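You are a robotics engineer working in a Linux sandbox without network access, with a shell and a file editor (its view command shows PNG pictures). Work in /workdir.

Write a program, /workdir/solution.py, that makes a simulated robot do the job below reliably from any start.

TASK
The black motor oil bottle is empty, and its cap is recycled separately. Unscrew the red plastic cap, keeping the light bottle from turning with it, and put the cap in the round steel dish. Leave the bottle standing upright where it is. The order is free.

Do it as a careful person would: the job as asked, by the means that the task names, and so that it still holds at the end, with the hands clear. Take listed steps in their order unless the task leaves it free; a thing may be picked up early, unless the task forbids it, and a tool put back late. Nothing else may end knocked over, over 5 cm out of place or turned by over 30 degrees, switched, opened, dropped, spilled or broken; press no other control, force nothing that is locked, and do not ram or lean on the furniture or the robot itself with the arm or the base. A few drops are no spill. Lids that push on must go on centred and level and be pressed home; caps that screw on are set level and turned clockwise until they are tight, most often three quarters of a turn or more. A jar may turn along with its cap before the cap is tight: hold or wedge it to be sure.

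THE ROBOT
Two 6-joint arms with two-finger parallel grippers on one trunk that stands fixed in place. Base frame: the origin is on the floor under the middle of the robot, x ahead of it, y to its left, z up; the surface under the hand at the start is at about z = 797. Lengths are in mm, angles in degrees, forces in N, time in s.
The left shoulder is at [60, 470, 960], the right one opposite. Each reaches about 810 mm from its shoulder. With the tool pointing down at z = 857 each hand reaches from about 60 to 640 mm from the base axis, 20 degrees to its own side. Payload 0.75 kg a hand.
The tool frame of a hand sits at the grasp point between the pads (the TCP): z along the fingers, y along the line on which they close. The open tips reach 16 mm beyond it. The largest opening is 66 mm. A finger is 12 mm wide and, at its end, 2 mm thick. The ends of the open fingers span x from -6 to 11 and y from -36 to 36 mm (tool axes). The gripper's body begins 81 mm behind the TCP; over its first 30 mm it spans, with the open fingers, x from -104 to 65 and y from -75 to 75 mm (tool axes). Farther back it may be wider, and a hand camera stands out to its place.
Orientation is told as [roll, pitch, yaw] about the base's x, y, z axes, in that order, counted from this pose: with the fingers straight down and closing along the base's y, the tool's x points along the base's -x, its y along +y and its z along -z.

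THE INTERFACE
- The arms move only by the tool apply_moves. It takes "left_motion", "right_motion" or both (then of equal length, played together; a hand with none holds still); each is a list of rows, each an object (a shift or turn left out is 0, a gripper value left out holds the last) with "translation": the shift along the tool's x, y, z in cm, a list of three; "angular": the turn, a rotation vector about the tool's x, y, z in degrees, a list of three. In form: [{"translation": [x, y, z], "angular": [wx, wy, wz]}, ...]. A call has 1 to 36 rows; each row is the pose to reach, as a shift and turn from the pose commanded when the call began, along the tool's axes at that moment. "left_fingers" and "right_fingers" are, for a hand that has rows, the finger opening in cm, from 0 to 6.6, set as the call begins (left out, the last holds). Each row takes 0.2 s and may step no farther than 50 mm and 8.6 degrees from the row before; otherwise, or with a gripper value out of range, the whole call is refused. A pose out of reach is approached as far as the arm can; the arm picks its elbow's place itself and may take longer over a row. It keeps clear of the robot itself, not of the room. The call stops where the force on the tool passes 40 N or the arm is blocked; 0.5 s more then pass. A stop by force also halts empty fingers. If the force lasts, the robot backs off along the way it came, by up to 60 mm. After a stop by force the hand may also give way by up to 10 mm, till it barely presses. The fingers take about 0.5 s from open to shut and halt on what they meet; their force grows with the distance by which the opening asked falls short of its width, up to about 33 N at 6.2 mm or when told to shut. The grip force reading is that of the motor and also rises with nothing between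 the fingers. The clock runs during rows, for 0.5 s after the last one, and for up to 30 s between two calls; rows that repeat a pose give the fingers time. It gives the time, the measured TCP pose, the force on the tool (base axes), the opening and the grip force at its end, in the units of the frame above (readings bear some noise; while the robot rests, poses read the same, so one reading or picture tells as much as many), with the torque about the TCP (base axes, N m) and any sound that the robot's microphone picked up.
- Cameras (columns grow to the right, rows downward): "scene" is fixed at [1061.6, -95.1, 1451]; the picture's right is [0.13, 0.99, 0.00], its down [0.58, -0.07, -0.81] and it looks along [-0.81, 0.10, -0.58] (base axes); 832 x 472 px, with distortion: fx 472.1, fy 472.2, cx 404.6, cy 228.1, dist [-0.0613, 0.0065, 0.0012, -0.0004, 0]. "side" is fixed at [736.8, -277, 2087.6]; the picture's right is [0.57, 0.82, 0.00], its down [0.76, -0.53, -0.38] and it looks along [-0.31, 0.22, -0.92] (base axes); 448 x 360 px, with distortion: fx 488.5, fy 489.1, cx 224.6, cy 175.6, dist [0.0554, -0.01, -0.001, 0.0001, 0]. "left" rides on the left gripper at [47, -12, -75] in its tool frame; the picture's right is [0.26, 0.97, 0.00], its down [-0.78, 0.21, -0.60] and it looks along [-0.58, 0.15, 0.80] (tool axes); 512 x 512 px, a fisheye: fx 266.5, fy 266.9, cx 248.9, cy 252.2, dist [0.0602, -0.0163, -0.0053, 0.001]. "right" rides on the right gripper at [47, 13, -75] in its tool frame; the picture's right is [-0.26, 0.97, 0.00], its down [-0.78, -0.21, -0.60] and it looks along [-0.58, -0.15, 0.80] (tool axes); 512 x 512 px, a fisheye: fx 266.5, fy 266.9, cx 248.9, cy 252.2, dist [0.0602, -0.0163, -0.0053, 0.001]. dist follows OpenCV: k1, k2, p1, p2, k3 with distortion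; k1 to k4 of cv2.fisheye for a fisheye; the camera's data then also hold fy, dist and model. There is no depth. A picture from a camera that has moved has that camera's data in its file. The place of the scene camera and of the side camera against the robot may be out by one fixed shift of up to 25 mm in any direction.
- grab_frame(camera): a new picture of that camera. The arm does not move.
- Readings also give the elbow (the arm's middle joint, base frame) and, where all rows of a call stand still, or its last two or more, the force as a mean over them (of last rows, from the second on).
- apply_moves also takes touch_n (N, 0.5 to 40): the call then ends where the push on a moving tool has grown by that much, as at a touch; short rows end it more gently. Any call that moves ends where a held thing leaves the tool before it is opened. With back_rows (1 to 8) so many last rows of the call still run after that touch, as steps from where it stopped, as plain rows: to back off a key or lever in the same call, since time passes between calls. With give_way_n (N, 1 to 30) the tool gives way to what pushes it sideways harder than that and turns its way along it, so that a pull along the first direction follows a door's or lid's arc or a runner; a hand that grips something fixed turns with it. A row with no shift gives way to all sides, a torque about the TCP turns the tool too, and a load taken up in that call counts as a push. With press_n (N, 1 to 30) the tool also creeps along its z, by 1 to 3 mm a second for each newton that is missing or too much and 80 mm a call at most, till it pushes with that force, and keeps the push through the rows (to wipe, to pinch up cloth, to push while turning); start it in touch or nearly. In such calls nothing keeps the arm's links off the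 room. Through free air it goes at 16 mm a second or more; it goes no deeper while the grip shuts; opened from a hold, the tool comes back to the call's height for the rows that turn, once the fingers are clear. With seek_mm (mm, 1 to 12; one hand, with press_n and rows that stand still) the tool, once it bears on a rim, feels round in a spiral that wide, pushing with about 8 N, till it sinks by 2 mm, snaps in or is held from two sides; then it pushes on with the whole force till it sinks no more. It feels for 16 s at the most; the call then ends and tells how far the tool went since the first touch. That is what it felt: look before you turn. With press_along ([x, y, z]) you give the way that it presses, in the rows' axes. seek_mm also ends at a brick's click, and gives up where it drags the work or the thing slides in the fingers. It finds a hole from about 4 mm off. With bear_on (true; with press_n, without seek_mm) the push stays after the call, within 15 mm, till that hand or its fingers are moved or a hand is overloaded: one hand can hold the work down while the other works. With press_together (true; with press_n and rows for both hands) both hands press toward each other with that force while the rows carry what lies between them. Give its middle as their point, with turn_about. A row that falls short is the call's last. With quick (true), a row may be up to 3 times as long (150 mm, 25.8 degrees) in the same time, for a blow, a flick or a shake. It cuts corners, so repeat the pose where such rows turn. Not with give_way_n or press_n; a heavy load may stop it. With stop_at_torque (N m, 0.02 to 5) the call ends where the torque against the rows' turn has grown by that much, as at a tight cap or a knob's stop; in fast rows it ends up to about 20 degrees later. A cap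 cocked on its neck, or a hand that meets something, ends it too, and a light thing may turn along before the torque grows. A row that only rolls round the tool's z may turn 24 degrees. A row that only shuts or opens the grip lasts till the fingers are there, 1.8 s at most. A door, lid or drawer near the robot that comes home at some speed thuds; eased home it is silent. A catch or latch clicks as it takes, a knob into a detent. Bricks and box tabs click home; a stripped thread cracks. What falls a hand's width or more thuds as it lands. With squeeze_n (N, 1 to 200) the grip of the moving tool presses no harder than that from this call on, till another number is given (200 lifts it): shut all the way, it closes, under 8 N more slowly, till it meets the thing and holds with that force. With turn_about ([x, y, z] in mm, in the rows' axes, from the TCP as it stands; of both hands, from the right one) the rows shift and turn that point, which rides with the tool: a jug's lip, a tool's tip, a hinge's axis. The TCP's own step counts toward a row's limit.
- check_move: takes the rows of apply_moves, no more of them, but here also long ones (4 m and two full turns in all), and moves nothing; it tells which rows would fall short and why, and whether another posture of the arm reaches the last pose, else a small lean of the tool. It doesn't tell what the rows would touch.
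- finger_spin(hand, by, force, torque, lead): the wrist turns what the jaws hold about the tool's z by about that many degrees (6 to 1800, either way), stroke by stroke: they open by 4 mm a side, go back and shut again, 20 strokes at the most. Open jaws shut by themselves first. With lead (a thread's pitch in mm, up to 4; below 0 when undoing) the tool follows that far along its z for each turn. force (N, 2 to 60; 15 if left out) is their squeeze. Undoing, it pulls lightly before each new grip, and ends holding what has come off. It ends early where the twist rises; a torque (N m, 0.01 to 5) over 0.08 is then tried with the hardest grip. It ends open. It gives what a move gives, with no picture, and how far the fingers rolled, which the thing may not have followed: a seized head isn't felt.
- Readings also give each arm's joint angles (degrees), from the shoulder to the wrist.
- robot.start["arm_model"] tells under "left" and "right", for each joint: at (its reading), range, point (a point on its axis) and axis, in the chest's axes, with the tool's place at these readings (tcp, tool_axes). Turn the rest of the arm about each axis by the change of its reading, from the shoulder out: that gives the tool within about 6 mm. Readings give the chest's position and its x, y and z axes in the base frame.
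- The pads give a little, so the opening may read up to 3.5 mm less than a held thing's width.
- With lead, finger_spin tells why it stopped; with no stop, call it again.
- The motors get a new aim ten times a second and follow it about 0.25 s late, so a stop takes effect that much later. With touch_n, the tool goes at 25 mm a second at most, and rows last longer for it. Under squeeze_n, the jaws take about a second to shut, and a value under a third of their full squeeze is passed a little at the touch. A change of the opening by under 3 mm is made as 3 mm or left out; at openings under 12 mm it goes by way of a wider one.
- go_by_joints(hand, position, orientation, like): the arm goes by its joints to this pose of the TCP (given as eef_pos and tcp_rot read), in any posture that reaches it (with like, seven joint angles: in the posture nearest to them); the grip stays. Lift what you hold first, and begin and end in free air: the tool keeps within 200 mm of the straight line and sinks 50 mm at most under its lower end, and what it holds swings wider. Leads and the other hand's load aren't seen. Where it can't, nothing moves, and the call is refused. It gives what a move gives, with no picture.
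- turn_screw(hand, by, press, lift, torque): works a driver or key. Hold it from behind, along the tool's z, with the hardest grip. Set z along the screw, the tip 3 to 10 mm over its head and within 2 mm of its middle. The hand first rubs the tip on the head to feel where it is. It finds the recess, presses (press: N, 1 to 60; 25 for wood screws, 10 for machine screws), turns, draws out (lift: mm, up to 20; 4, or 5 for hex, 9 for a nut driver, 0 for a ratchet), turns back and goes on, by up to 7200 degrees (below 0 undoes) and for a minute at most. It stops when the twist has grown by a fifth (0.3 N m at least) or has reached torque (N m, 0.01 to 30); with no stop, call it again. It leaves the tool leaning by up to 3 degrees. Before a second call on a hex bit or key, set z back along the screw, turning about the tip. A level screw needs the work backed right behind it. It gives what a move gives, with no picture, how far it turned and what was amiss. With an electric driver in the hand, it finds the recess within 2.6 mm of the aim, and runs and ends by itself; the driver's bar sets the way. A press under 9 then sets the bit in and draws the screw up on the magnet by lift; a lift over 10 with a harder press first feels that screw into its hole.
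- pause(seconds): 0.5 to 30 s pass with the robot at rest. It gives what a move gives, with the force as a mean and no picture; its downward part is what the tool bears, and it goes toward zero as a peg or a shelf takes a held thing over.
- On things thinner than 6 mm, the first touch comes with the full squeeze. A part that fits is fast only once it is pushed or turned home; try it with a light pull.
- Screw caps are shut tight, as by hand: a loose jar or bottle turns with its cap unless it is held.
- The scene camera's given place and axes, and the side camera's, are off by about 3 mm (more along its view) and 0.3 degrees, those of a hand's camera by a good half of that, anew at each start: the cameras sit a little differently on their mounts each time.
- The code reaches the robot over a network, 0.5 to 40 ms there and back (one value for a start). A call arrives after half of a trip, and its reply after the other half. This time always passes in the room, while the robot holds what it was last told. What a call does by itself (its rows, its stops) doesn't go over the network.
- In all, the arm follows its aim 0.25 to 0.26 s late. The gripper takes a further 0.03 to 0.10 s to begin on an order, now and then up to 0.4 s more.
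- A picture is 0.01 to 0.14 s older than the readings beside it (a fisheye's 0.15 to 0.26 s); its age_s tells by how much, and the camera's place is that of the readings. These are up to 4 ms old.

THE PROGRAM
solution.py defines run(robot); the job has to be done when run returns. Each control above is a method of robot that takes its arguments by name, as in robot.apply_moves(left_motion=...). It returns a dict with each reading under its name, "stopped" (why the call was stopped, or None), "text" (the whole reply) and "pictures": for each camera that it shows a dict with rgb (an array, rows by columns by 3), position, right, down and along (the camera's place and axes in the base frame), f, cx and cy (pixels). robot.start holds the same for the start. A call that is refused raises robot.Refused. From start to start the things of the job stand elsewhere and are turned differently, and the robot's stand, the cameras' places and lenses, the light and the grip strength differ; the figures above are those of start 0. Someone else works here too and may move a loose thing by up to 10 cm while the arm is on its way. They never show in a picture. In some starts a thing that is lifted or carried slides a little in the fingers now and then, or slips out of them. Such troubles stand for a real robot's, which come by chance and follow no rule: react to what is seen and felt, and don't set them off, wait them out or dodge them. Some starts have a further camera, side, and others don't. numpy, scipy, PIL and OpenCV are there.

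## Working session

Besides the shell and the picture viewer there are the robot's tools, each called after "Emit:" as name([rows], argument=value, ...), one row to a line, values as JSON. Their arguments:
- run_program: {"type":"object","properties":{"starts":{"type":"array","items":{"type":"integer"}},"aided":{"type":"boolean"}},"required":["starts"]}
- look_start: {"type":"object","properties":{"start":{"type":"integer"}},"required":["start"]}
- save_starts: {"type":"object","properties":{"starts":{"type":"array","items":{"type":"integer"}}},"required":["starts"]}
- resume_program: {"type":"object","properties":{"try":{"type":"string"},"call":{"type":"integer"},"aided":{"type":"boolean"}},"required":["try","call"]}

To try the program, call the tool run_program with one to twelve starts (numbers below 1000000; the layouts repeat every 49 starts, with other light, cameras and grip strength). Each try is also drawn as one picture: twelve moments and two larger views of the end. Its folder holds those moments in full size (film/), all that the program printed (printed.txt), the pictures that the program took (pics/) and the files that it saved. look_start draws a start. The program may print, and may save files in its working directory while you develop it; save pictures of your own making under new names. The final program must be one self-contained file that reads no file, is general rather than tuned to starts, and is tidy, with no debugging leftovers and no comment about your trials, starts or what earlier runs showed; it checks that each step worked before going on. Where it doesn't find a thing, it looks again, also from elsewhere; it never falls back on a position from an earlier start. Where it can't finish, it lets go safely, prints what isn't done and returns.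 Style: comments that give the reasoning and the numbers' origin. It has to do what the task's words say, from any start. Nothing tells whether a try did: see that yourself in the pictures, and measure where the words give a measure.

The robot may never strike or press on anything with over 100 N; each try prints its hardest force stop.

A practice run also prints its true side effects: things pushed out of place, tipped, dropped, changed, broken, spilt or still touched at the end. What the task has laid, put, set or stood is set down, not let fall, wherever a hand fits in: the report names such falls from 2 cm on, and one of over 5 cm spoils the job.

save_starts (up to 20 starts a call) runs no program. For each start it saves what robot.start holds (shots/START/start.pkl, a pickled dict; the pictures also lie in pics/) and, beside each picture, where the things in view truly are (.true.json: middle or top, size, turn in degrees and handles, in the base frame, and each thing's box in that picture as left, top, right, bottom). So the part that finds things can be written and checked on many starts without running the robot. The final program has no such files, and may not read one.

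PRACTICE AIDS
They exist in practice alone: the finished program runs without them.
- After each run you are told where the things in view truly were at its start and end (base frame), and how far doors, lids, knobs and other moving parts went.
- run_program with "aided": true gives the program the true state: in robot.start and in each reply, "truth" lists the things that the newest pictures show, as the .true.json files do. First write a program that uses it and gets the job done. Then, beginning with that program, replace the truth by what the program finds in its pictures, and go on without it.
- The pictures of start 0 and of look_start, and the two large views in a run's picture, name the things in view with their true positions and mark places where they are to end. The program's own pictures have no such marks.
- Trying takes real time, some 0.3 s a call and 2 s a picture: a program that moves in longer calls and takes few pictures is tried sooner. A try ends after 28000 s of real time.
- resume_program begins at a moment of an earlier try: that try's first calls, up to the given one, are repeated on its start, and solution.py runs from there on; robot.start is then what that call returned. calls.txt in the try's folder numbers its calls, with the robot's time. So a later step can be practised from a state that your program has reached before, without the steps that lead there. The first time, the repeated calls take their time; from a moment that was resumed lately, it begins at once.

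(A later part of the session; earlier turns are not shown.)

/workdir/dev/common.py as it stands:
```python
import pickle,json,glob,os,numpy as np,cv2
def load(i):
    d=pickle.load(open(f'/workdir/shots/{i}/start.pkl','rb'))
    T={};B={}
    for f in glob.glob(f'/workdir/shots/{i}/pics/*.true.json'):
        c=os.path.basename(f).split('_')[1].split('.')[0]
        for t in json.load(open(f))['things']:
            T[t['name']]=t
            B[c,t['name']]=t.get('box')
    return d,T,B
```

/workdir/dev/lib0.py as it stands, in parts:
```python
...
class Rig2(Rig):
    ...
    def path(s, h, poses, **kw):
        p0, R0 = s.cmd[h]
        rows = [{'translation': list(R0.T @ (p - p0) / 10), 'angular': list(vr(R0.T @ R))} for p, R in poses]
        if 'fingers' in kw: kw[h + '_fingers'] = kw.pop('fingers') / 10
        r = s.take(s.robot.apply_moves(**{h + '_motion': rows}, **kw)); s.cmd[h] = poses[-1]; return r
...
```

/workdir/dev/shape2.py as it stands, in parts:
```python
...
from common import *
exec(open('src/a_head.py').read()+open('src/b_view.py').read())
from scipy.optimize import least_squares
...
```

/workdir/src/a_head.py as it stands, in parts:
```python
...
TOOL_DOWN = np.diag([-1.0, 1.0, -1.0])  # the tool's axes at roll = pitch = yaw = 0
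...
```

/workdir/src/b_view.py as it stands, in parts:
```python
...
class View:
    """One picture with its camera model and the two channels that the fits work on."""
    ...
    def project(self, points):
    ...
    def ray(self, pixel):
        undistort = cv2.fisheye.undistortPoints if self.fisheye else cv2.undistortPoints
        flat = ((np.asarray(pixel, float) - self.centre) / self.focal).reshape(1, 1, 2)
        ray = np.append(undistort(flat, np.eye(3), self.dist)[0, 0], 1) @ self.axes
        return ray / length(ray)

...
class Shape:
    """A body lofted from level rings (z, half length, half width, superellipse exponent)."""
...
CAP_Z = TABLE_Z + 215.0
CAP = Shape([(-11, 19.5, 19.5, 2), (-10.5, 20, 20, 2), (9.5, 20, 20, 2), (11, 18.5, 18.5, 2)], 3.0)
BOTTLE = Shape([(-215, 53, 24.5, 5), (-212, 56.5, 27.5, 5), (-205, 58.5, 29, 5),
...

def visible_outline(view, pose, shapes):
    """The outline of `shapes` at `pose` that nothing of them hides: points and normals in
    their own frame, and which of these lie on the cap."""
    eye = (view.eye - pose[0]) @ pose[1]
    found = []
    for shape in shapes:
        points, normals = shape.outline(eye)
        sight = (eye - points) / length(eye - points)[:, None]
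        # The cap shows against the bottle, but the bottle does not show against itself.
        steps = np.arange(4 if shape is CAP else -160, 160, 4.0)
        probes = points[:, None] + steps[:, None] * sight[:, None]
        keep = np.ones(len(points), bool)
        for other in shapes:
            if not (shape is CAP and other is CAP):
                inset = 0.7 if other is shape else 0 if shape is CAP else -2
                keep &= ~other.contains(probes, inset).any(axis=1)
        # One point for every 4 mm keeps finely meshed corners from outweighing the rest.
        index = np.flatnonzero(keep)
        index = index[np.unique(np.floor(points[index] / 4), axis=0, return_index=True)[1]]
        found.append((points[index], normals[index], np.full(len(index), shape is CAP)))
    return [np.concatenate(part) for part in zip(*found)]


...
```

View /workdir/dev/v.png

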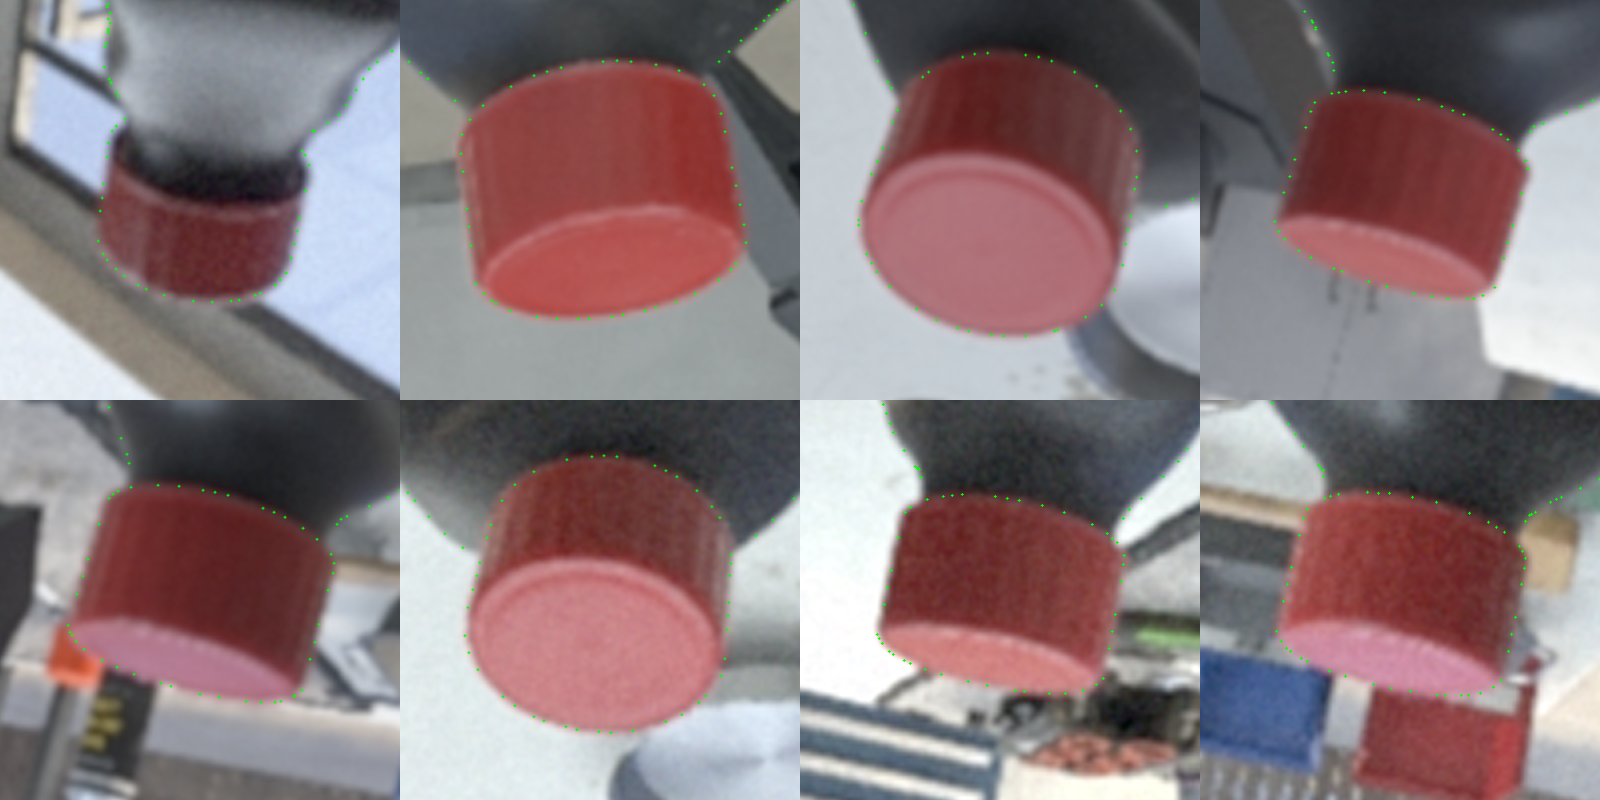

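```bash
cd /workdir; python3 - <<'E'
import re
s=open('src/b_view.py').read()
a=s.index('CAP = Shape('); b=s.index('def visible_outline')
s=s[:a]+'''CAP = Shape([(-11.3, 19, 19, 2), (-10.8, 19.4, 19.4, 2), (9.8, 19.4, 19.4, 2), (11.3, 18, 18, 2)], 3)
BOTTLE = Shape([(-215, 55, 25, 4.7), (-212, 57.5, 26.5, 4.7), (-205, 58.5, 27.4, 4.7),
                (-70, 58.5, 27.4, 4.7), (-62, 57, 27, 4.3), (-54, 52, 25, 4.2), (-46, 43.2, 23, 3.8),
                (-38, 34.5, 22, 3.6), (-30, 26, 21.6, 2.9), (-22, 19.2, 19, 2),
                (-14, 15.6, 15.6, 2), (8, 15.6, 15.6, 2)], 5)


'''+s[b:]
open('src/b_view.py','w').write(s)
E
cat > dev/fing.py <<'E'
import sys; sys.path.insert(0,'dev')
from common import *
exec(open('src/a_head.py').read()+open('src/b_view.py').read())
np.set_printoptions(precision=1,suppress=True,linewidth=200)
o=[]
for h in ('left','right'):
    G=[]; offs=[]
    for i in range(36):
        d,T,B=load(i); v=View(d['pictures'][h]); R=Rotation.from_euler('xyz',d[h+'_tcp_rot'],degrees=True).as_matrix()@TOOL_DOWN; p=np.array(d[h+'_eef_pos'])
        offs.append((v.eye-p)@R); G.append(np.clip((v.grey-60)/50,0,1).astype(np.float32))
    print(h,'reported cam',np.mean(offs,0),np.std(offs,0))
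    M=np.median(G,0).astype(np.float32)
    for tip in ([(160,190),(332,228)] if h=='left' else [(166,230),(343,192)]):
        S=[]
        for g in G:
            t=M[tip[1]-25:tip[1]+25,tip[0]-25:tip[0]+25]; r=cv2.matchTemplate(g[tip[1]-45:tip[1]+45,tip[0]-45:tip[0]+45],t,cv2.TM_SQDIFF_NORMED)
            mn,_,loc,_=cv2.minMaxLoc(r)
            if mn<.06: S.append(np.array(loc)-20)
        print(tip,len(S),np.std(S,0),np.abs(S).max(0))
    im=cv2.cvtColor((np.mean([View(load(i)[0]['pictures'][h]).grey for i in range(36)],0)).astype(np.uint8),cv2.COLOR_GRAY2BGR)
    for s in (-1,1):
        prof=[(16,-6,6,3),(-10,-9,11,9),(-35,-15,15,22),(-62,-22,22,45)]
        P=np.array([(x,s*(33+y),z) for z,x0,x1,t in prof for x in (x0,x1) for y in (0,t)])
        U=v.project(p+P@R.T); cv2.polylines(im,[cv2.convexHull(U.astype(np.int32))],True,(0,255,0),1)
        for u in U[:4]: cv2.circle(im,tuple(u.astype(int).tolist()),2,(0,0,255),-1)
    o.append(im)
L=pickle.load(open('runs/008_start3/log.pkl','rb')); im=L[1][2]['pictures']['left']['rgb'][...,::-1]; o.append(cv2.resize(im[100:240,372:512],(512,512),interpolation=cv2.INTER_CUBIC))
r=[]
for i in (16,21,4,0,9,18):
    d,T,B=load(i); v=View(d['pictures']['scene']); b=B['scene','lid']; ray=v.ray([(b[0]+b[2])/2,(b[1]+b[3])/2]); 
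    b=B['scene','steel parts dish']; c=((b[0]+b[2])/2,(b[1]+b[3])/2); im=cv2.resize(cv2.getRectSubPix(np.ascontiguousarray(d['pictures']['scene']['rgb'][...,::-1]),(128,128),c),(256,256),interpolation=cv2.INTER_CUBIC); r.append(im)
cv2.imwrite('dev/v.png',np.vstack([np.hstack(o),np.hstack(r)]))
E
python3 dev/fing.py
```

```text
left reported cam [ 47.5 -12.5 -75.5] [0.8 0.7 0.2]
(160, 190) 11 [2.3 2.8] [5 6]
(332, 228) 36 [2.7 2.6] [6 5]
right reported cam [ 47.2  12.7 -75.2] [0.6 0.6 0.2]
(166, 230) 35 [3.2 3.7] [ 7 10]
(343, 192) 19 [2.  3.4] [3 8]
```

View /workdir/dev/v.png

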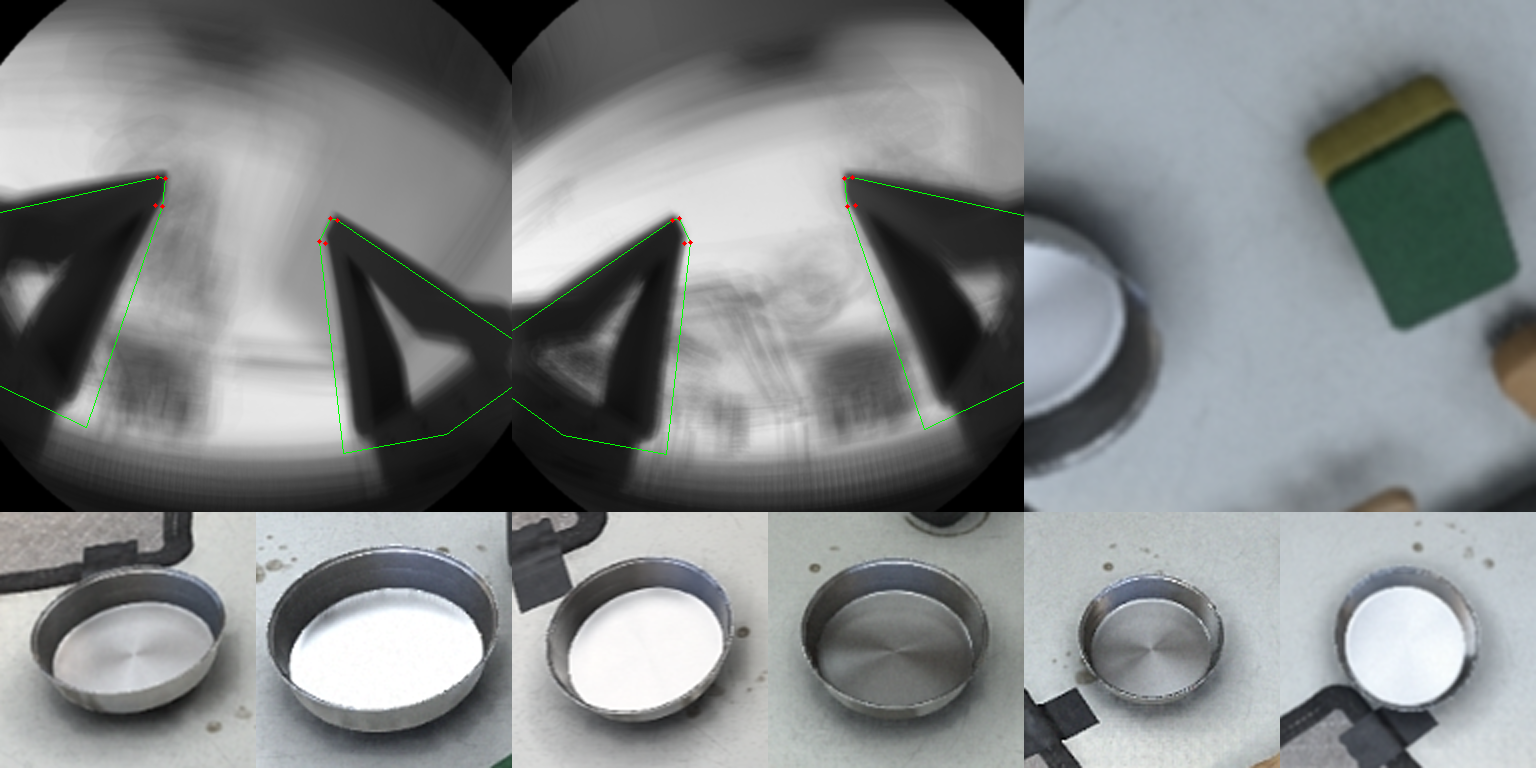

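```bash
cd /workdir; ls; ls src dev runs; cat src/a_head.py src/b_view.py
```

```text
dev
pics
runs
shots
solution.py
src
start0
dev:
cam0.py
common.py
crop.py
e1.py
e2.py
e3.py
e4.py
e5.py
e6.py
err0.py
fing.py
fitfr.py
fitfr2.py
fitfr3.py
fitfr4.py
lib0.py
m0.png
m1.png
m2.png
mont.py
ov.py
plat.py
shape.py
shape2.py
summ.py
v.png

runs:
003_start0
004_start0
004_start8
005_start14
005_start2
005_start7
006_start0
007_start0
008_start28
008_start3

src:
a_head.py
b_view.py
"""Unscrew the red cap of the oil bottle and put it in the steel dish.

One hand holds the bottle across its thin side where it stands. The other grips the cap
from aslant and swings round the cap's axis, stroke by stroke, with a light pull after each
stroke to feel whether the cap is off. The cap is then set down in the dish.

Units: mm, degrees, N. A pose is a pair (position, rotation matrix) in the base frame.
"""
import itertools

import cv2
import numpy as np
from scipy.spatial.transform import Rotation

# ----------------------------------------------------------------------------------------
# Geometry
# ----------------------------------------------------------------------------------------

UP = np.array([0.0, 0.0, 1.0])
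TOOL_DOWN = np.diag([-1.0, 1.0, -1.0])  # the tool's axes at roll = pitch = yaw = 0


class Trouble(Exception):
    """A step did not work; the message says what was seen or felt."""


def turn(vector):
    """Rotation matrices for rotation vectors in degrees."""
    return Rotation.from_rotvec(np.array(vector, float), degrees=True).as_matrix()


def turn_of(matrix):
    return Rotation.from_matrix(matrix).as_rotvec(degrees=True)


def about(axis, angle):
    """Rotation matrices about the base's x, y or z (axis 0, 1 or 2)."""
    return turn(np.multiply.outer(angle, np.eye(3)[axis]))


def heading(azimuth):
    return about(2, azimuth)[..., 0]


def azimuth_of(vector):
    return np.degrees(np.arctan2(vector[..., 1], vector[..., 0]))


def aim(azimuth, lean):
    """The tool pointing towards `azimuth`, `lean` from straight down, closing level."""
    return about(2, azimuth) @ about(1, -np.asarray(lean, float)) @ TOOL_DOWN


def wrap(angle, period=360.0):
    return (angle + period / 2) % period - period / 2


def length(vector):
    return np.linalg.norm(vector, axis=-1)


def at_height(point, z):
    return np.array([point[0], point[1], z], float)


# ----------------------------------------------------------------------------------------
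# Pictures and outlines
# ----------------------------------------------------------------------------------------

class View:
    """One picture with its camera model and the two channels that the fits work on."""

    def __init__(self, picture):
        self.eye = np.array(picture["position"], float)
        self.axes = np.array([picture["right"], picture["down"], picture["along"]], float)
        self.focal = np.array([picture["f"], picture.get("fy", picture["f"])], float)
        self.centre = np.array([picture["cx"], picture["cy"]], float)
        self.dist = np.array(picture.get("dist", np.zeros(5)), float)
        self.fisheye = picture.get("model") == "fisheye"
        rgb = cv2.GaussianBlur(np.asarray(picture["rgb"])[..., :3].astype(np.float32), (0, 0), 0.7)
        # Room and table are mostly grey, so the bright pixels give the colour cast.
        grey = rgb.mean(axis=2)
        cast = np.median(rgb[grey >= np.percentile(grey, 60)], axis=0)
        self.rgb = (rgb * (cast.mean() / cast)).astype(np.float32)
        red, green, blue = self.rgb.transpose(2, 0, 1)
        self.grey = grey
        self.red = red - green
        # This ratio does not depend on the light; orange and wood lose by their yellow part.
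        self.redness = (red - green - np.abs(green - blue)) / (red + green + 20)
        self.free = np.ones(grey.shape, np.uint8)  # 0 where the hand hides the room

    def project(self, points):
        x, y, z = np.moveaxis((np.asarray(points) - self.eye) @ self.axes.T, -1, 0)
        k = self.dist
        if self.fisheye:
            r = np.hypot(x, y) + 1e-9
            t = np.minimum(np.arctan2(r, z), 1.5)
            scale = t * (1 + k[0] * t**2 + k[1] * t**4 + k[2] * t**6 + k[3] * t**8) / r
            u, v = x * scale, y * scale
        else:
            x, y = x / np.maximum(z, 1), y / np.maximum(z, 1)
            r2 = np.minimum(x * x + y * y, 2.0)  # the polynomial folds back far outside
            scale = 1 + k[0] * r2 + k[1] * r2**2 + k[4] * r2**3
            u = x * scale + 2 * k[2] * x * y + k[3] * (r2 + 2 * x * x)
            v = y * scale + k[2] * (r2 + 2 * y * y) + 2 * k[3] * x * y
        return np.stack([u, v], axis=-1) * self.focal + self.centre

    def ray(self, pixel):
        undistort = cv2.fisheye.undistortPoints if self.fisheye else cv2.undistortPoints
        flat = ((np.asarray(pixel, float) - self.centre) / self.focal).reshape(1, 1, 2)
        ray = np.append(undistort(flat, np.eye(3), self.dist)[0, 0], 1) @ self.axes
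        return ray / length(ray)

    def sample(self, channel, pixels):
        pixels = np.clip(pixels, -1e4, 1e4).astype(np.float32)
        return cv2.remap(channel, pixels[..., 0], pixels[..., 1], cv2.INTER_LINEAR)

    def sees(self, pixels):
        return self.sample(self.free, pixels) > 0

    def pixels_per_mm(self, point):
        return self.focal[0] / length(point - self.eye)


class Shape:
    """A body lofted from level rings (z, half length, half width, superellipse exponent)."""

    def __init__(self, rings, step):
        self.rings = rings = np.array(rings, float)
        along = np.append(0, np.cumsum(length(np.diff(rings[:, :2], axis=0))))
        levels = np.union1d(along, np.arange(step / 2, along[-1], step))
        z, a, b, n = (np.interp(levels, along, column)[:, None] for column in rings.T)
        t = np.linspace(0, 2 * np.pi, 64, endpoint=False)
        r = (np.abs(np.cos(t)) ** n + np.abs(np.sin(t)) ** n) ** (-1 / n)
        self.points = p = np.stack([a * r * np.cos(t), b * r * np.sin(t), z + 0 * t], axis=-1)
        normals = np.cross(np.roll(p, -1, axis=1) - np.roll(p, 1, axis=1), np.gradient(p, axis=0))
        normals[0], normals[-1] = -UP, UP
        self.normals = normals / length(normals)[..., None]

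    def contains(self, points, inset):
        x, y, z = np.moveaxis(points, -1, 0)
        a, b, n = (np.interp(z, self.rings[:, 0], column) for column in self.rings.T[1:])
        level = np.abs(x / (a - inset)) ** n + np.abs(y / (b - inset)) ** n
        return (level < 1) & (z > self.rings[0, 0] + inset) & (z < self.rings[-1, 0] - inset)

    def outline(self, eye):
        """Points and normals where the surface turns away from the eye."""
        both = np.concatenate([self.points, self.normals], axis=-1)
        facing = np.sum((self.points - eye) * self.normals, axis=-1)
        found = []
        for p, q, f, g in ((both, np.roll(both, 1, axis=1), facing, np.roll(facing, 1, axis=1)),
                           (both[1:], both[:-1], facing[1:], facing[:-1])):
            cut = f * g < 0
            found.append(p[cut] + (q[cut] - p[cut]) * (f[cut] / (f[cut] - g[cut]))[:, None])
        found = np.concatenate(found)
        return found[:, :3], found[:, 3:]


# The things, measured in pictures. Bottle and cap share an origin in the middle of the shut
# cap; x runs along the bottle's long side.
TABLE_Z = 797.0
CAP_RADIUS, CAP_HALF_HEIGHT = 20.0, 11.0
CAP_Z = TABLE_Z + 215.0
CAP = Shape([(-11.3, 19, 19, 2), (-10.8, 19.4, 19.4, 2), (9.8, 19.4, 19.4, 2), (11.3, 18, 18, 2)], 3)
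BOTTLE = Shape([(-215, 55, 25, 4.7), (-212, 57.5, 26.5, 4.7), (-205, 58.5, 27.4, 4.7),
                (-70, 58.5, 27.4, 4.7), (-62, 57, 27, 4.3), (-54, 52, 25, 4.2), (-46, 43.2, 23, 3.8),
                (-38, 34.5, 22, 3.6), (-30, 26, 21.6, 2.9), (-22, 19.2, 19, 2),
                (-14, 15.6, 15.6, 2), (8, 15.6, 15.6, 2)], 5)


def visible_outline(view, pose, shapes):
    """The outline of `shapes` at `pose` that nothing of them hides: points and normals in
    their own frame, and which of these lie on the cap."""
    eye = (view.eye - pose[0]) @ pose[1]
    found = []
    for shape in shapes:
        points, normals = shape.outline(eye)
        sight = (eye - points) / length(eye - points)[:, None]
        # The cap shows against the bottle, but the bottle does not show against itself.
        steps = np.arange(4 if shape is CAP else -160, 160, 4.0)
        probes = points[:, None] + steps[:, None] * sight[:, None]
        keep = np.ones(len(points), bool)
        for other in shapes:
            if not (shape is CAP and other is CAP):
                inset = 0.7 if other is shape else 0 if shape is CAP else -2
                keep &= ~other.contains(probes, inset).any(axis=1)
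        # One point for every 4 mm keeps finely meshed corners from outweighing the rest.
        index = np.flatnonzero(keep)
        index = index[np.unique(np.floor(points[index] / 4), axis=0, return_index=True)[1]]
        found.append((points[index], normals[index], np.full(len(index), shape is CAP)))
    return [np.concatenate(part) for part in zip(*found)]


def find_edges(view, pose, shapes, reach):
    """Looks up to `reach` pixels to both sides of the outline for the step from black or
    from red to the background. Gives the outline points that are in view, their outward
    directions in the picture, the edges' pixels and their strengths (0 to 1)."""
    points, normals, on_cap = visible_outline(view, pose, shapes)
    pixels = view.project(pose[0] + points @ pose[1].T)
    outward = view.project(pose[0] + (points + 0.5 * normals) @ pose[1].T) - pixels
    outward /= length(outward)[:, None] + 1e-9
    offsets = np.arange(-reach - 2, reach + 2.1, 0.5)
    lines = pixels[:, None] + offsets[:, None] * outward[:, None]
    if not len(lines):
        raise Trouble("no outline is in view")
    # Blur spreads an edge over some 5 pixels, so a full edge is one that changes within 2
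    # pixels by 30 % of the cap's red or by 20 % of the brightness around it.
    red, grey = view.sample(view.red, lines), view.sample(view.grey, lines)
    cap_red = max(np.percentile(red[on_cap], 75), 20) if on_cap.any() else 20
    profile = np.where(on_cap[:, None], red / (0.3 * cap_red),
                       -grey / (0.2 * (grey.mean(axis=1, keepdims=True) + 15)))
    step, offsets = profile[:, :-4] - profile[:, 4:], offsets[2:-2]
    peak = np.zeros_like(step, bool)
    peak[:, 1:-1] = (step[:, 1:-1] >= step[:, :-2]) & (step[:, 1:-1] > step[:, 2:])
    merit = peak * np.tanh(step / 2) * np.exp(-0.5 * (offsets / reach) ** 2)
    best = np.clip(merit.argmax(axis=1), 1, len(offsets) - 2)
    row = np.arange(len(best))
    before, here, after = (step[row, best + i] for i in (-1, 0, 1))
    vertex = np.clip(0.25 * (after - before) / np.maximum(2 * here - before - after, 1e-6), -1, 1)
    edges = pixels + (offsets[best] + vertex)[:, None] * outward
    strength = peak[row, best] * np.clip(1.25 * here - 0.25, 0, 1)
    seen = view.sees(lines[:, [0, lines.shape[1] // 2, -1]]).all(axis=1)
    return points[seen], outward[seen], edges[seen], strength[seen], on_cap[seen]


class Fit:
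    """Fits the pose of `shapes` to the edges in one view, starting from `guess`, which is
    good to `doubt` (three mm values, three degree values about the base's axes).

    pose: the result. support: the number of outline points that lie on an edge; share:
    their part of the outline in view; cap_share: the same for the cap alone."""

    def __init__(self, view, shapes, guess, doubt, reaches=(8, 5, 3, 2)):
        def moved(change):
            return guess[0] + change[:3], turn(change[3:]) @ guess[1]

        def misfit(change):
            position, rotation = moved(change)
            return np.sum((view.project(position + points @ rotation.T) - edges) * outward, axis=1)

        prior = np.diag(1 / np.square(doubt))
        change = np.zeros(6)
        for reach in reaches:
            points, outward, edges, strength, on_cap = find_edges(view, moved(change), shapes, reach)
            for _ in range(3):
                error = misfit(change)
                slope = np.stack([misfit(change + d) - error for d in np.eye(6) * 0.05], 1) / 0.05
                # Cauchy weights drop foreign edges. Neighbouring points share their errors,
                # so each counts as good to 2 pixels only; the cap's edge is the cleaner one.
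                weight = strength * (1 + on_cap) / (1 + (2.5 * error / reach) ** 2) / 2.0**2
                normal = slope.T @ (weight[:, None] * slope) + prior
                change -= np.linalg.solve(normal, slope.T @ (weight * error) + prior @ change)
        self.pose = moved(change)
        self.doubt = np.sqrt(np.diag(np.linalg.inv(normal)))
        slack = max(1.0, 0.7 * view.pixels_per_mm(self.pose[0]))
        hits = strength * np.exp(-0.5 * (misfit(change) / slack) ** 2)
        self.support = hits.sum()
        self.share = self.support / max(len(hits), 20)
        self.cap_share = hits[on_cap].sum() / max(on_cap.sum(), 10)


def red_spots(view, z):
    """Places at height `z` where something red of about the cap's size shows."""
    mask = ((view.redness > 0.14) & (view.free > 0)).astype(np.uint8)
    mask = cv2.morphologyEx(mask, cv2.MORPH_OPEN, np.ones((3, 3), np.uint8))
    count, _, stats, centres = cv2.connectedComponentsWithStats(mask)
    spots = []
    for i in range(1, count):
        ray = view.ray(centres[i])
        distance = (z - view.eye[2]) / (ray[2] - 1e-9)
        if 0 < distance < 2500:
            spot = view.eye + distance * ray
            # Seen from any side the cap covers 880 to 1540 mm2; a part may be hidden.
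            slant = 1.0 if view.fisheye else (ray @ view.axes[2]) ** 3
            area = stats[i, cv2.CC_STAT_AREA] * slant / view.pixels_per_mm(spot) ** 2
            if 350 < area < 2600:
                spots.append(spot)
    return spots
```

```bash
cd /workdir; cat dev/lib0.py; cat dev/common.py; cat dev/e5.py; cat dev/mont.py
```

```text
import numpy as np, cv2, pickle
from scipy.spatial.transform import Rotation as Rot
np.set_printoptions(precision=1, suppress=True, linewidth=200)
DOWN = np.diag([-1., 1., -1.])
def rot_of(rpy): return Rot.from_euler('xyz', rpy, degrees=True).as_matrix() @ DOWN
def rpy_of(R): return Rot.from_matrix(R @ DOWN).as_euler('xyz', degrees=True)
def rv(v): return Rot.from_rotvec(np.asarray(v, float), degrees=True).as_matrix()
def vr(R): return Rot.from_matrix(R).as_rotvec(degrees=True)
def aim(az, tilt):
    return rv([0, 0, az]) @ rv([0, -tilt, 0]) @ DOWN
def heading(az): return np.array([np.cos(np.radians(az)), np.sin(np.radians(az)), 0.])
SH = {'left': np.array([60., 470, 960]), 'right': np.array([60., -470, 960])}
def ik(side, p, R, flip=False):
    s = -1 if side == 'left' else 1
    w = p - 199.7 * R[:, 2] - SH[side]
    az = np.degrees(np.arctan2(w[1], w[0])); d = np.linalg.norm(w)
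    a, b = 305.9, 300.
    if d > a + b: return None
    up = np.degrees(np.arccos(w[2] / d) - np.arccos((a*a + d*d - b*b) / (2*a*d)))
    fore = up + 180 - np.degrees(np.arccos((a*a + b*b - d*d) / (2*a*b)))
    F = rv([0, 0, az]) @ rv([0, fore, 0])
    e = Rot.from_matrix(F.T @ R).as_euler('ZYZ', degrees=True)
    if flip: e = np.array([e[0] - 180*np.sign(e[0]), -e[1], e[2] - 180*np.sign(e[2])])
    return np.array([s*az, up - 11.31, 0, fore - up + 11.31, s*e[0], e[1], s*e[2]])
class Rig:
    def __init__(s, robot):
        s.robot = robot; s.r = robot.start; s.log = []; s.n = 0
    def pose(s, h): return np.array(s.r[h + '_eef_pos']), rot_of(s.r[h + '_tcp_rot'])
    def take(s, r, tag=''):
        if 'left_eef_pos' in r: s.r = r
        return r
    def show(s, h, tag=''):
        r = s.r
        print('%-14s t%.1f' % (tag, r['time']), h, 'p', r[h+'_eef_pos'], 'rpy', r[h+'_tcp_rot'], 'F', r[h+'_wrist_force'], 'T', r[h+'_wrist_torque'], 'w', r[h+'_gripper_width'], 'g', r[h+'_grasp_force'], 'q', r[h+'_joint angles'], r['stopped'])
    def shift(s, h, dp, dw=(0, 0, 0), step=25., astep=6., hold=1, **kw):
        p, R = s.pose(h)
        t = R.T @ np.asarray(dp, float); w = R.T @ np.asarray(dw, float)
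        n = int(max(1, np.ceil(np.linalg.norm(t) / step), np.ceil(np.linalg.norm(w) / astep)))
        rows = [{'translation': list(t * k / n / 10), 'angular': list(w * k / n)} for k in range(1, n + 1)]
        rows += [rows[-1]] * hold
        if 'fingers' in kw: kw[h + '_fingers'] = kw.pop('fingers') / 10
        return s.take(s.robot.apply_moves(**{h + '_motion': rows}, **kw))
    def go(s, h, p, R, **kw):
        p0, R0 = s.pose(h)
        return s.shift(h, p - p0, vr(R @ R0.T), **kw)
    def err(s, h, p, R):
        p0, R0 = s.pose(h); return p0 - p, vr(R0 @ R.T)
    def snap(s, cams, tag):
        for c in cams:
            r = s.robot.grab_frame(camera=c)
            s.log.append((tag, c, {k: v for k, v in r.items()}, {k: v for k, v in s.r.items() if k != 'pictures'}))
    def save(s): pickle.dump(s.log, open('log.pkl', 'wb'))
def fk(side, q):
    s = -1 if side == 'left' else 1
    A = rv([0, 0, s*q[0]]); U = A @ rv([0, q[1] + 11.31, 0]); F = A @ rv([0, q[1] + q[3], 0])
    R = F @ Rot.from_euler('ZYZ', [s*q[4], q[5], s*q[6]], degrees=True).as_matrix()
    return SH[side] + 305.9 * U[:, 2] + 300 * F[:, 2] + 199.7 * R[:, 2], R
class Rig2(Rig):
    def __init__(s, robot):
        super().__init__(robot); s.cmd = {h: s.pose(h) for h in SH}
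    def joints(s, h, p, R, like=None):
        kw = {} if like is None else {'like': [float(x) for x in like]}
        r = s.take(s.robot.go_by_joints(hand=h, position=list(p), orientation=list(rpy_of(R)), **kw)); s.cmd[h] = (p, R); return r
    def path(s, h, poses, **kw):
        p0, R0 = s.cmd[h]
        rows = [{'translation': list(R0.T @ (p - p0) / 10), 'angular': list(vr(R0.T @ R))} for p, R in poses]
        if 'fingers' in kw: kw[h + '_fingers'] = kw.pop('fingers') / 10
        r = s.take(s.robot.apply_moves(**{h + '_motion': rows}, **kw)); s.cmd[h] = poses[-1]; return r
    def line(s, h, p, R, step=25., astep=6., hold=1, **kw):
        p0, R0 = s.cmd[h]; w = vr(R @ R0.T)
        n = int(max(1, np.ceil(np.linalg.norm(p - p0) / step), np.ceil(np.linalg.norm(w) / astep)))
        return s.path(h, [(p0 + (p - p0) * k / n, rv(w * k / n) @ R0) for k in range(1, n + 1)] + [(p, R)] * hold, **kw)
def ikn(side, p, R, near):
    c = [ik(side, p, R, f) for f in (False, True)]
    if c[0] is None: return None
    return min(c, key=lambda q: np.abs(q - near)[4:].sum())
def lead(side, q, d):
    up = np.sin(np.radians(q[1] + 11.31)); fo = np.sin(np.radians(q[1] + q[3]))
    tz = fk(side, q)[1][:, 2] @ heading((-1 if side == 'left' else 1) * q[0])
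    L = (305.9 * up + 210 * fo + 60 * tz) / 400
    return np.array([0, -1.47 * L, 0, -0.4 * fo, 0, -0.05, 0]) + d * np.array([.12, .38 + .75 * abs(L), 0, .36, .15, .2, .13])
class Rig3(Rig2):
    def __init__(s, robot):
        super().__init__(robot); s.d = {h: np.zeros(7) for h in SH}; s.trim = {h: np.zeros(7) for h in SH}; s.want = dict(s.cmd)
    def q(s, h): return ikn(h, *s.pose(h), np.array(s.r[h + '_joint angles']))
    def jump(s, h, p, R, q):
        s.d[h] = np.sign(q - s.q(h)); s.joints(h, *fk(h, q + lead(h, q, s.d[h])), q); s.want[h] = (p, R)
    def follow(s, h, poses, hold=1, **kw):
        q = s.q(h); out = []
        for p, R in poses:
            q1 = ikn(h, p, R, q)
            s.d[h] = np.clip(s.d[h] + (q1 - q) / 0.2, -1, 1); q = q1
            out.append(fk(h, q + lead(h, q, s.d[h]) + s.trim[h]))
        s.want[h] = poses[-1]
        return s.path(h, out + [out[-1]] * hold, **kw)
    def to(s, h, p, R, step=12., astep=4., **kw):
        p0, R0 = s.pose(h); w = vr(R @ R0.T)
        n = int(max(1, np.ceil(np.linalg.norm(p - p0) / step), np.ceil(np.linalg.norm(w) / astep)))
        return s.follow(h, [(p0 + (p - p0) * k / n, rv(w * k / n) @ R0) for k in range(1, n + 1)], **kw)
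    def fing(s, h, mm, n=4, **kw): return s.path(h, [s.cmd[h]] * n, fingers=mm, **kw)
    def rep(s, h, tag):
        e = s.err(h, *s.want[h]); r = s.r
        print('%-8s t%.0f %s e' % (tag, r['time'], h[0]), e[0], e[1], 'F', r[h+'_wrist_force'], 'Tz', r[h+'_wrist_torque'][2], 'w', r[h+'_gripper_width'], 'g', r[h+'_grasp_force'], r['stopped'] or '')
    def truth(s):
        T = {t['name']: t for t in s.robot.grab_frame(camera='side')['truth']}
        print('     ', *[(n[:3], T[n]['centre'], T[n]['yaw'], T[n]['tilt']) for n in ('motor oil bottle', 'lid') if n in T])
import pickle,json,glob,os,numpy as np,cv2
def load(i):
    d=pickle.load(open(f'/workdir/shots/{i}/start.pkl','rb'))
    T={};B={}
    for f in glob.glob(f'/workdir/shots/{i}/pics/*.true.json'):
        c=os.path.basename(f).split('_')[1].split('.')[0]
        for t in json.load(open(f))['things']:
            T[t['name']]=t
            B[c,t['name']]=t.get('box')
    return d,T,B
def run(robot):
    g = Rig3(robot)
    T = {t['name']: t for t in robot.start['truth']}
    c = np.array(T['lid']['centre']); yaw = T['motor oil bottle']['yaw']
    v = c - SH['left']; a0 = np.degrees(np.arctan2(v[1], v[0]))
    az = a0 + (yaw - a0 + 90) % 180 - 90
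    R = aim(az, 75); grip = np.array([c[0], c[1], 905.]) - 28 * heading(az)
    p = grip - 90 * R[:, 2]
    g.shift('left', [0, 150, 0])
    g.jump('left', p + [0, 0, 60], R, ik('left', p + [0, 0, 60], R, True))
    g.to('left', p, R); g.to('left', grip - 55 * R[:, 2], R)
    g.to('left', grip, R, step=6)
    g.fing('left', 0, 8, squeeze_n=30); g.rep('left', 'shut'); g.truth()
    v = c - SH['right']; a1 = np.degrees(np.arctan2(v[1], v[0]))
    tilt = 45; half = 35
    R1 = aim(a1 - half, tilt); p1 = c - 70 * R1[:, 2]
    g.jump('right', p1 + [0, 0, 30], R1, ik('right', p1 + [0, 0, 30], R1))
    g.to('right', p1, R1); g.to('right', c, R1, step=8)
    def pull(R2):
        z0 = [g.pose(h)[0] for h in SH]
        for up in (5, 10, 15):
            g.to('right', c + [0, 0, up], R2, step=3); print('   pull', up, [g.pose(h)[0] - z for h, z in zip(SH, z0)], g.r['left_wrist_force'], g.r['right_wrist_force'], g.r['right_gripper_width']); g.truth()
        g.snap(['right'], 'pulled')
        if g.pose('right')[0][2] - z0[1][2] > 11: return True
        g.to('right', c, R2, step=5); g.truth()
    for k in range(7):
        g.fing('right', 0, 6, squeeze_n=30); g.rep('right', 'shut')
        if k < 3:
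            g.follow('right', [(c, aim(a1 + a, tilt)) for a in np.linspace(-half, half, 15)[1:]]); g.rep('right', 'turned'); g.truth()
        else:
            for a in np.linspace(-half, half, 8)[1:]:
                g.to('right', c, aim(a1 + a, tilt)); g.rep('right', 'turn'); g.truth()
        if k in (0, 3, 4, 5, 6) and pull(aim(a1 + half, tilt)): break
        g.fing('right', 66, 3); g.truth()
        g.follow('right', [(c, aim(a1 - a, tilt)) for a in np.linspace(-half, half, 15)[1:]])
    g.to('right', c + [0, 0, 50], aim(a1 + half, tilt)); g.rep('right', 'off'); g.truth(); g.snap(['right', 'left'], 'off')
    g.save()
import sys,pickle,numpy as np,cv2
L=pickle.load(open(sys.argv[1]+'/log.pkl','rb'))
o=[]
for k in map(int,sys.argv[3:]):
    tag,c,r,st=L[k]; p=r['pictures'][c]; im=(255*(p['rgb'][...,::-1]/255.)**0.7).astype(np.uint8).copy()
    im=cv2.resize(im,(400,400),interpolation=cv2.INTER_AREA)
    cv2.putText(im,f'{k} {tag} {c}',(5,390),0,.6,(0,255,255),1); o.append(im)
n=int(sys.argv[2])
while len(o)%n:o.append(o[0]*0)
cv2.imwrite('dev/v.png',np.vstack([np.hstack(o[i:i+n]) for i in range(0,len(o),n)]))
```

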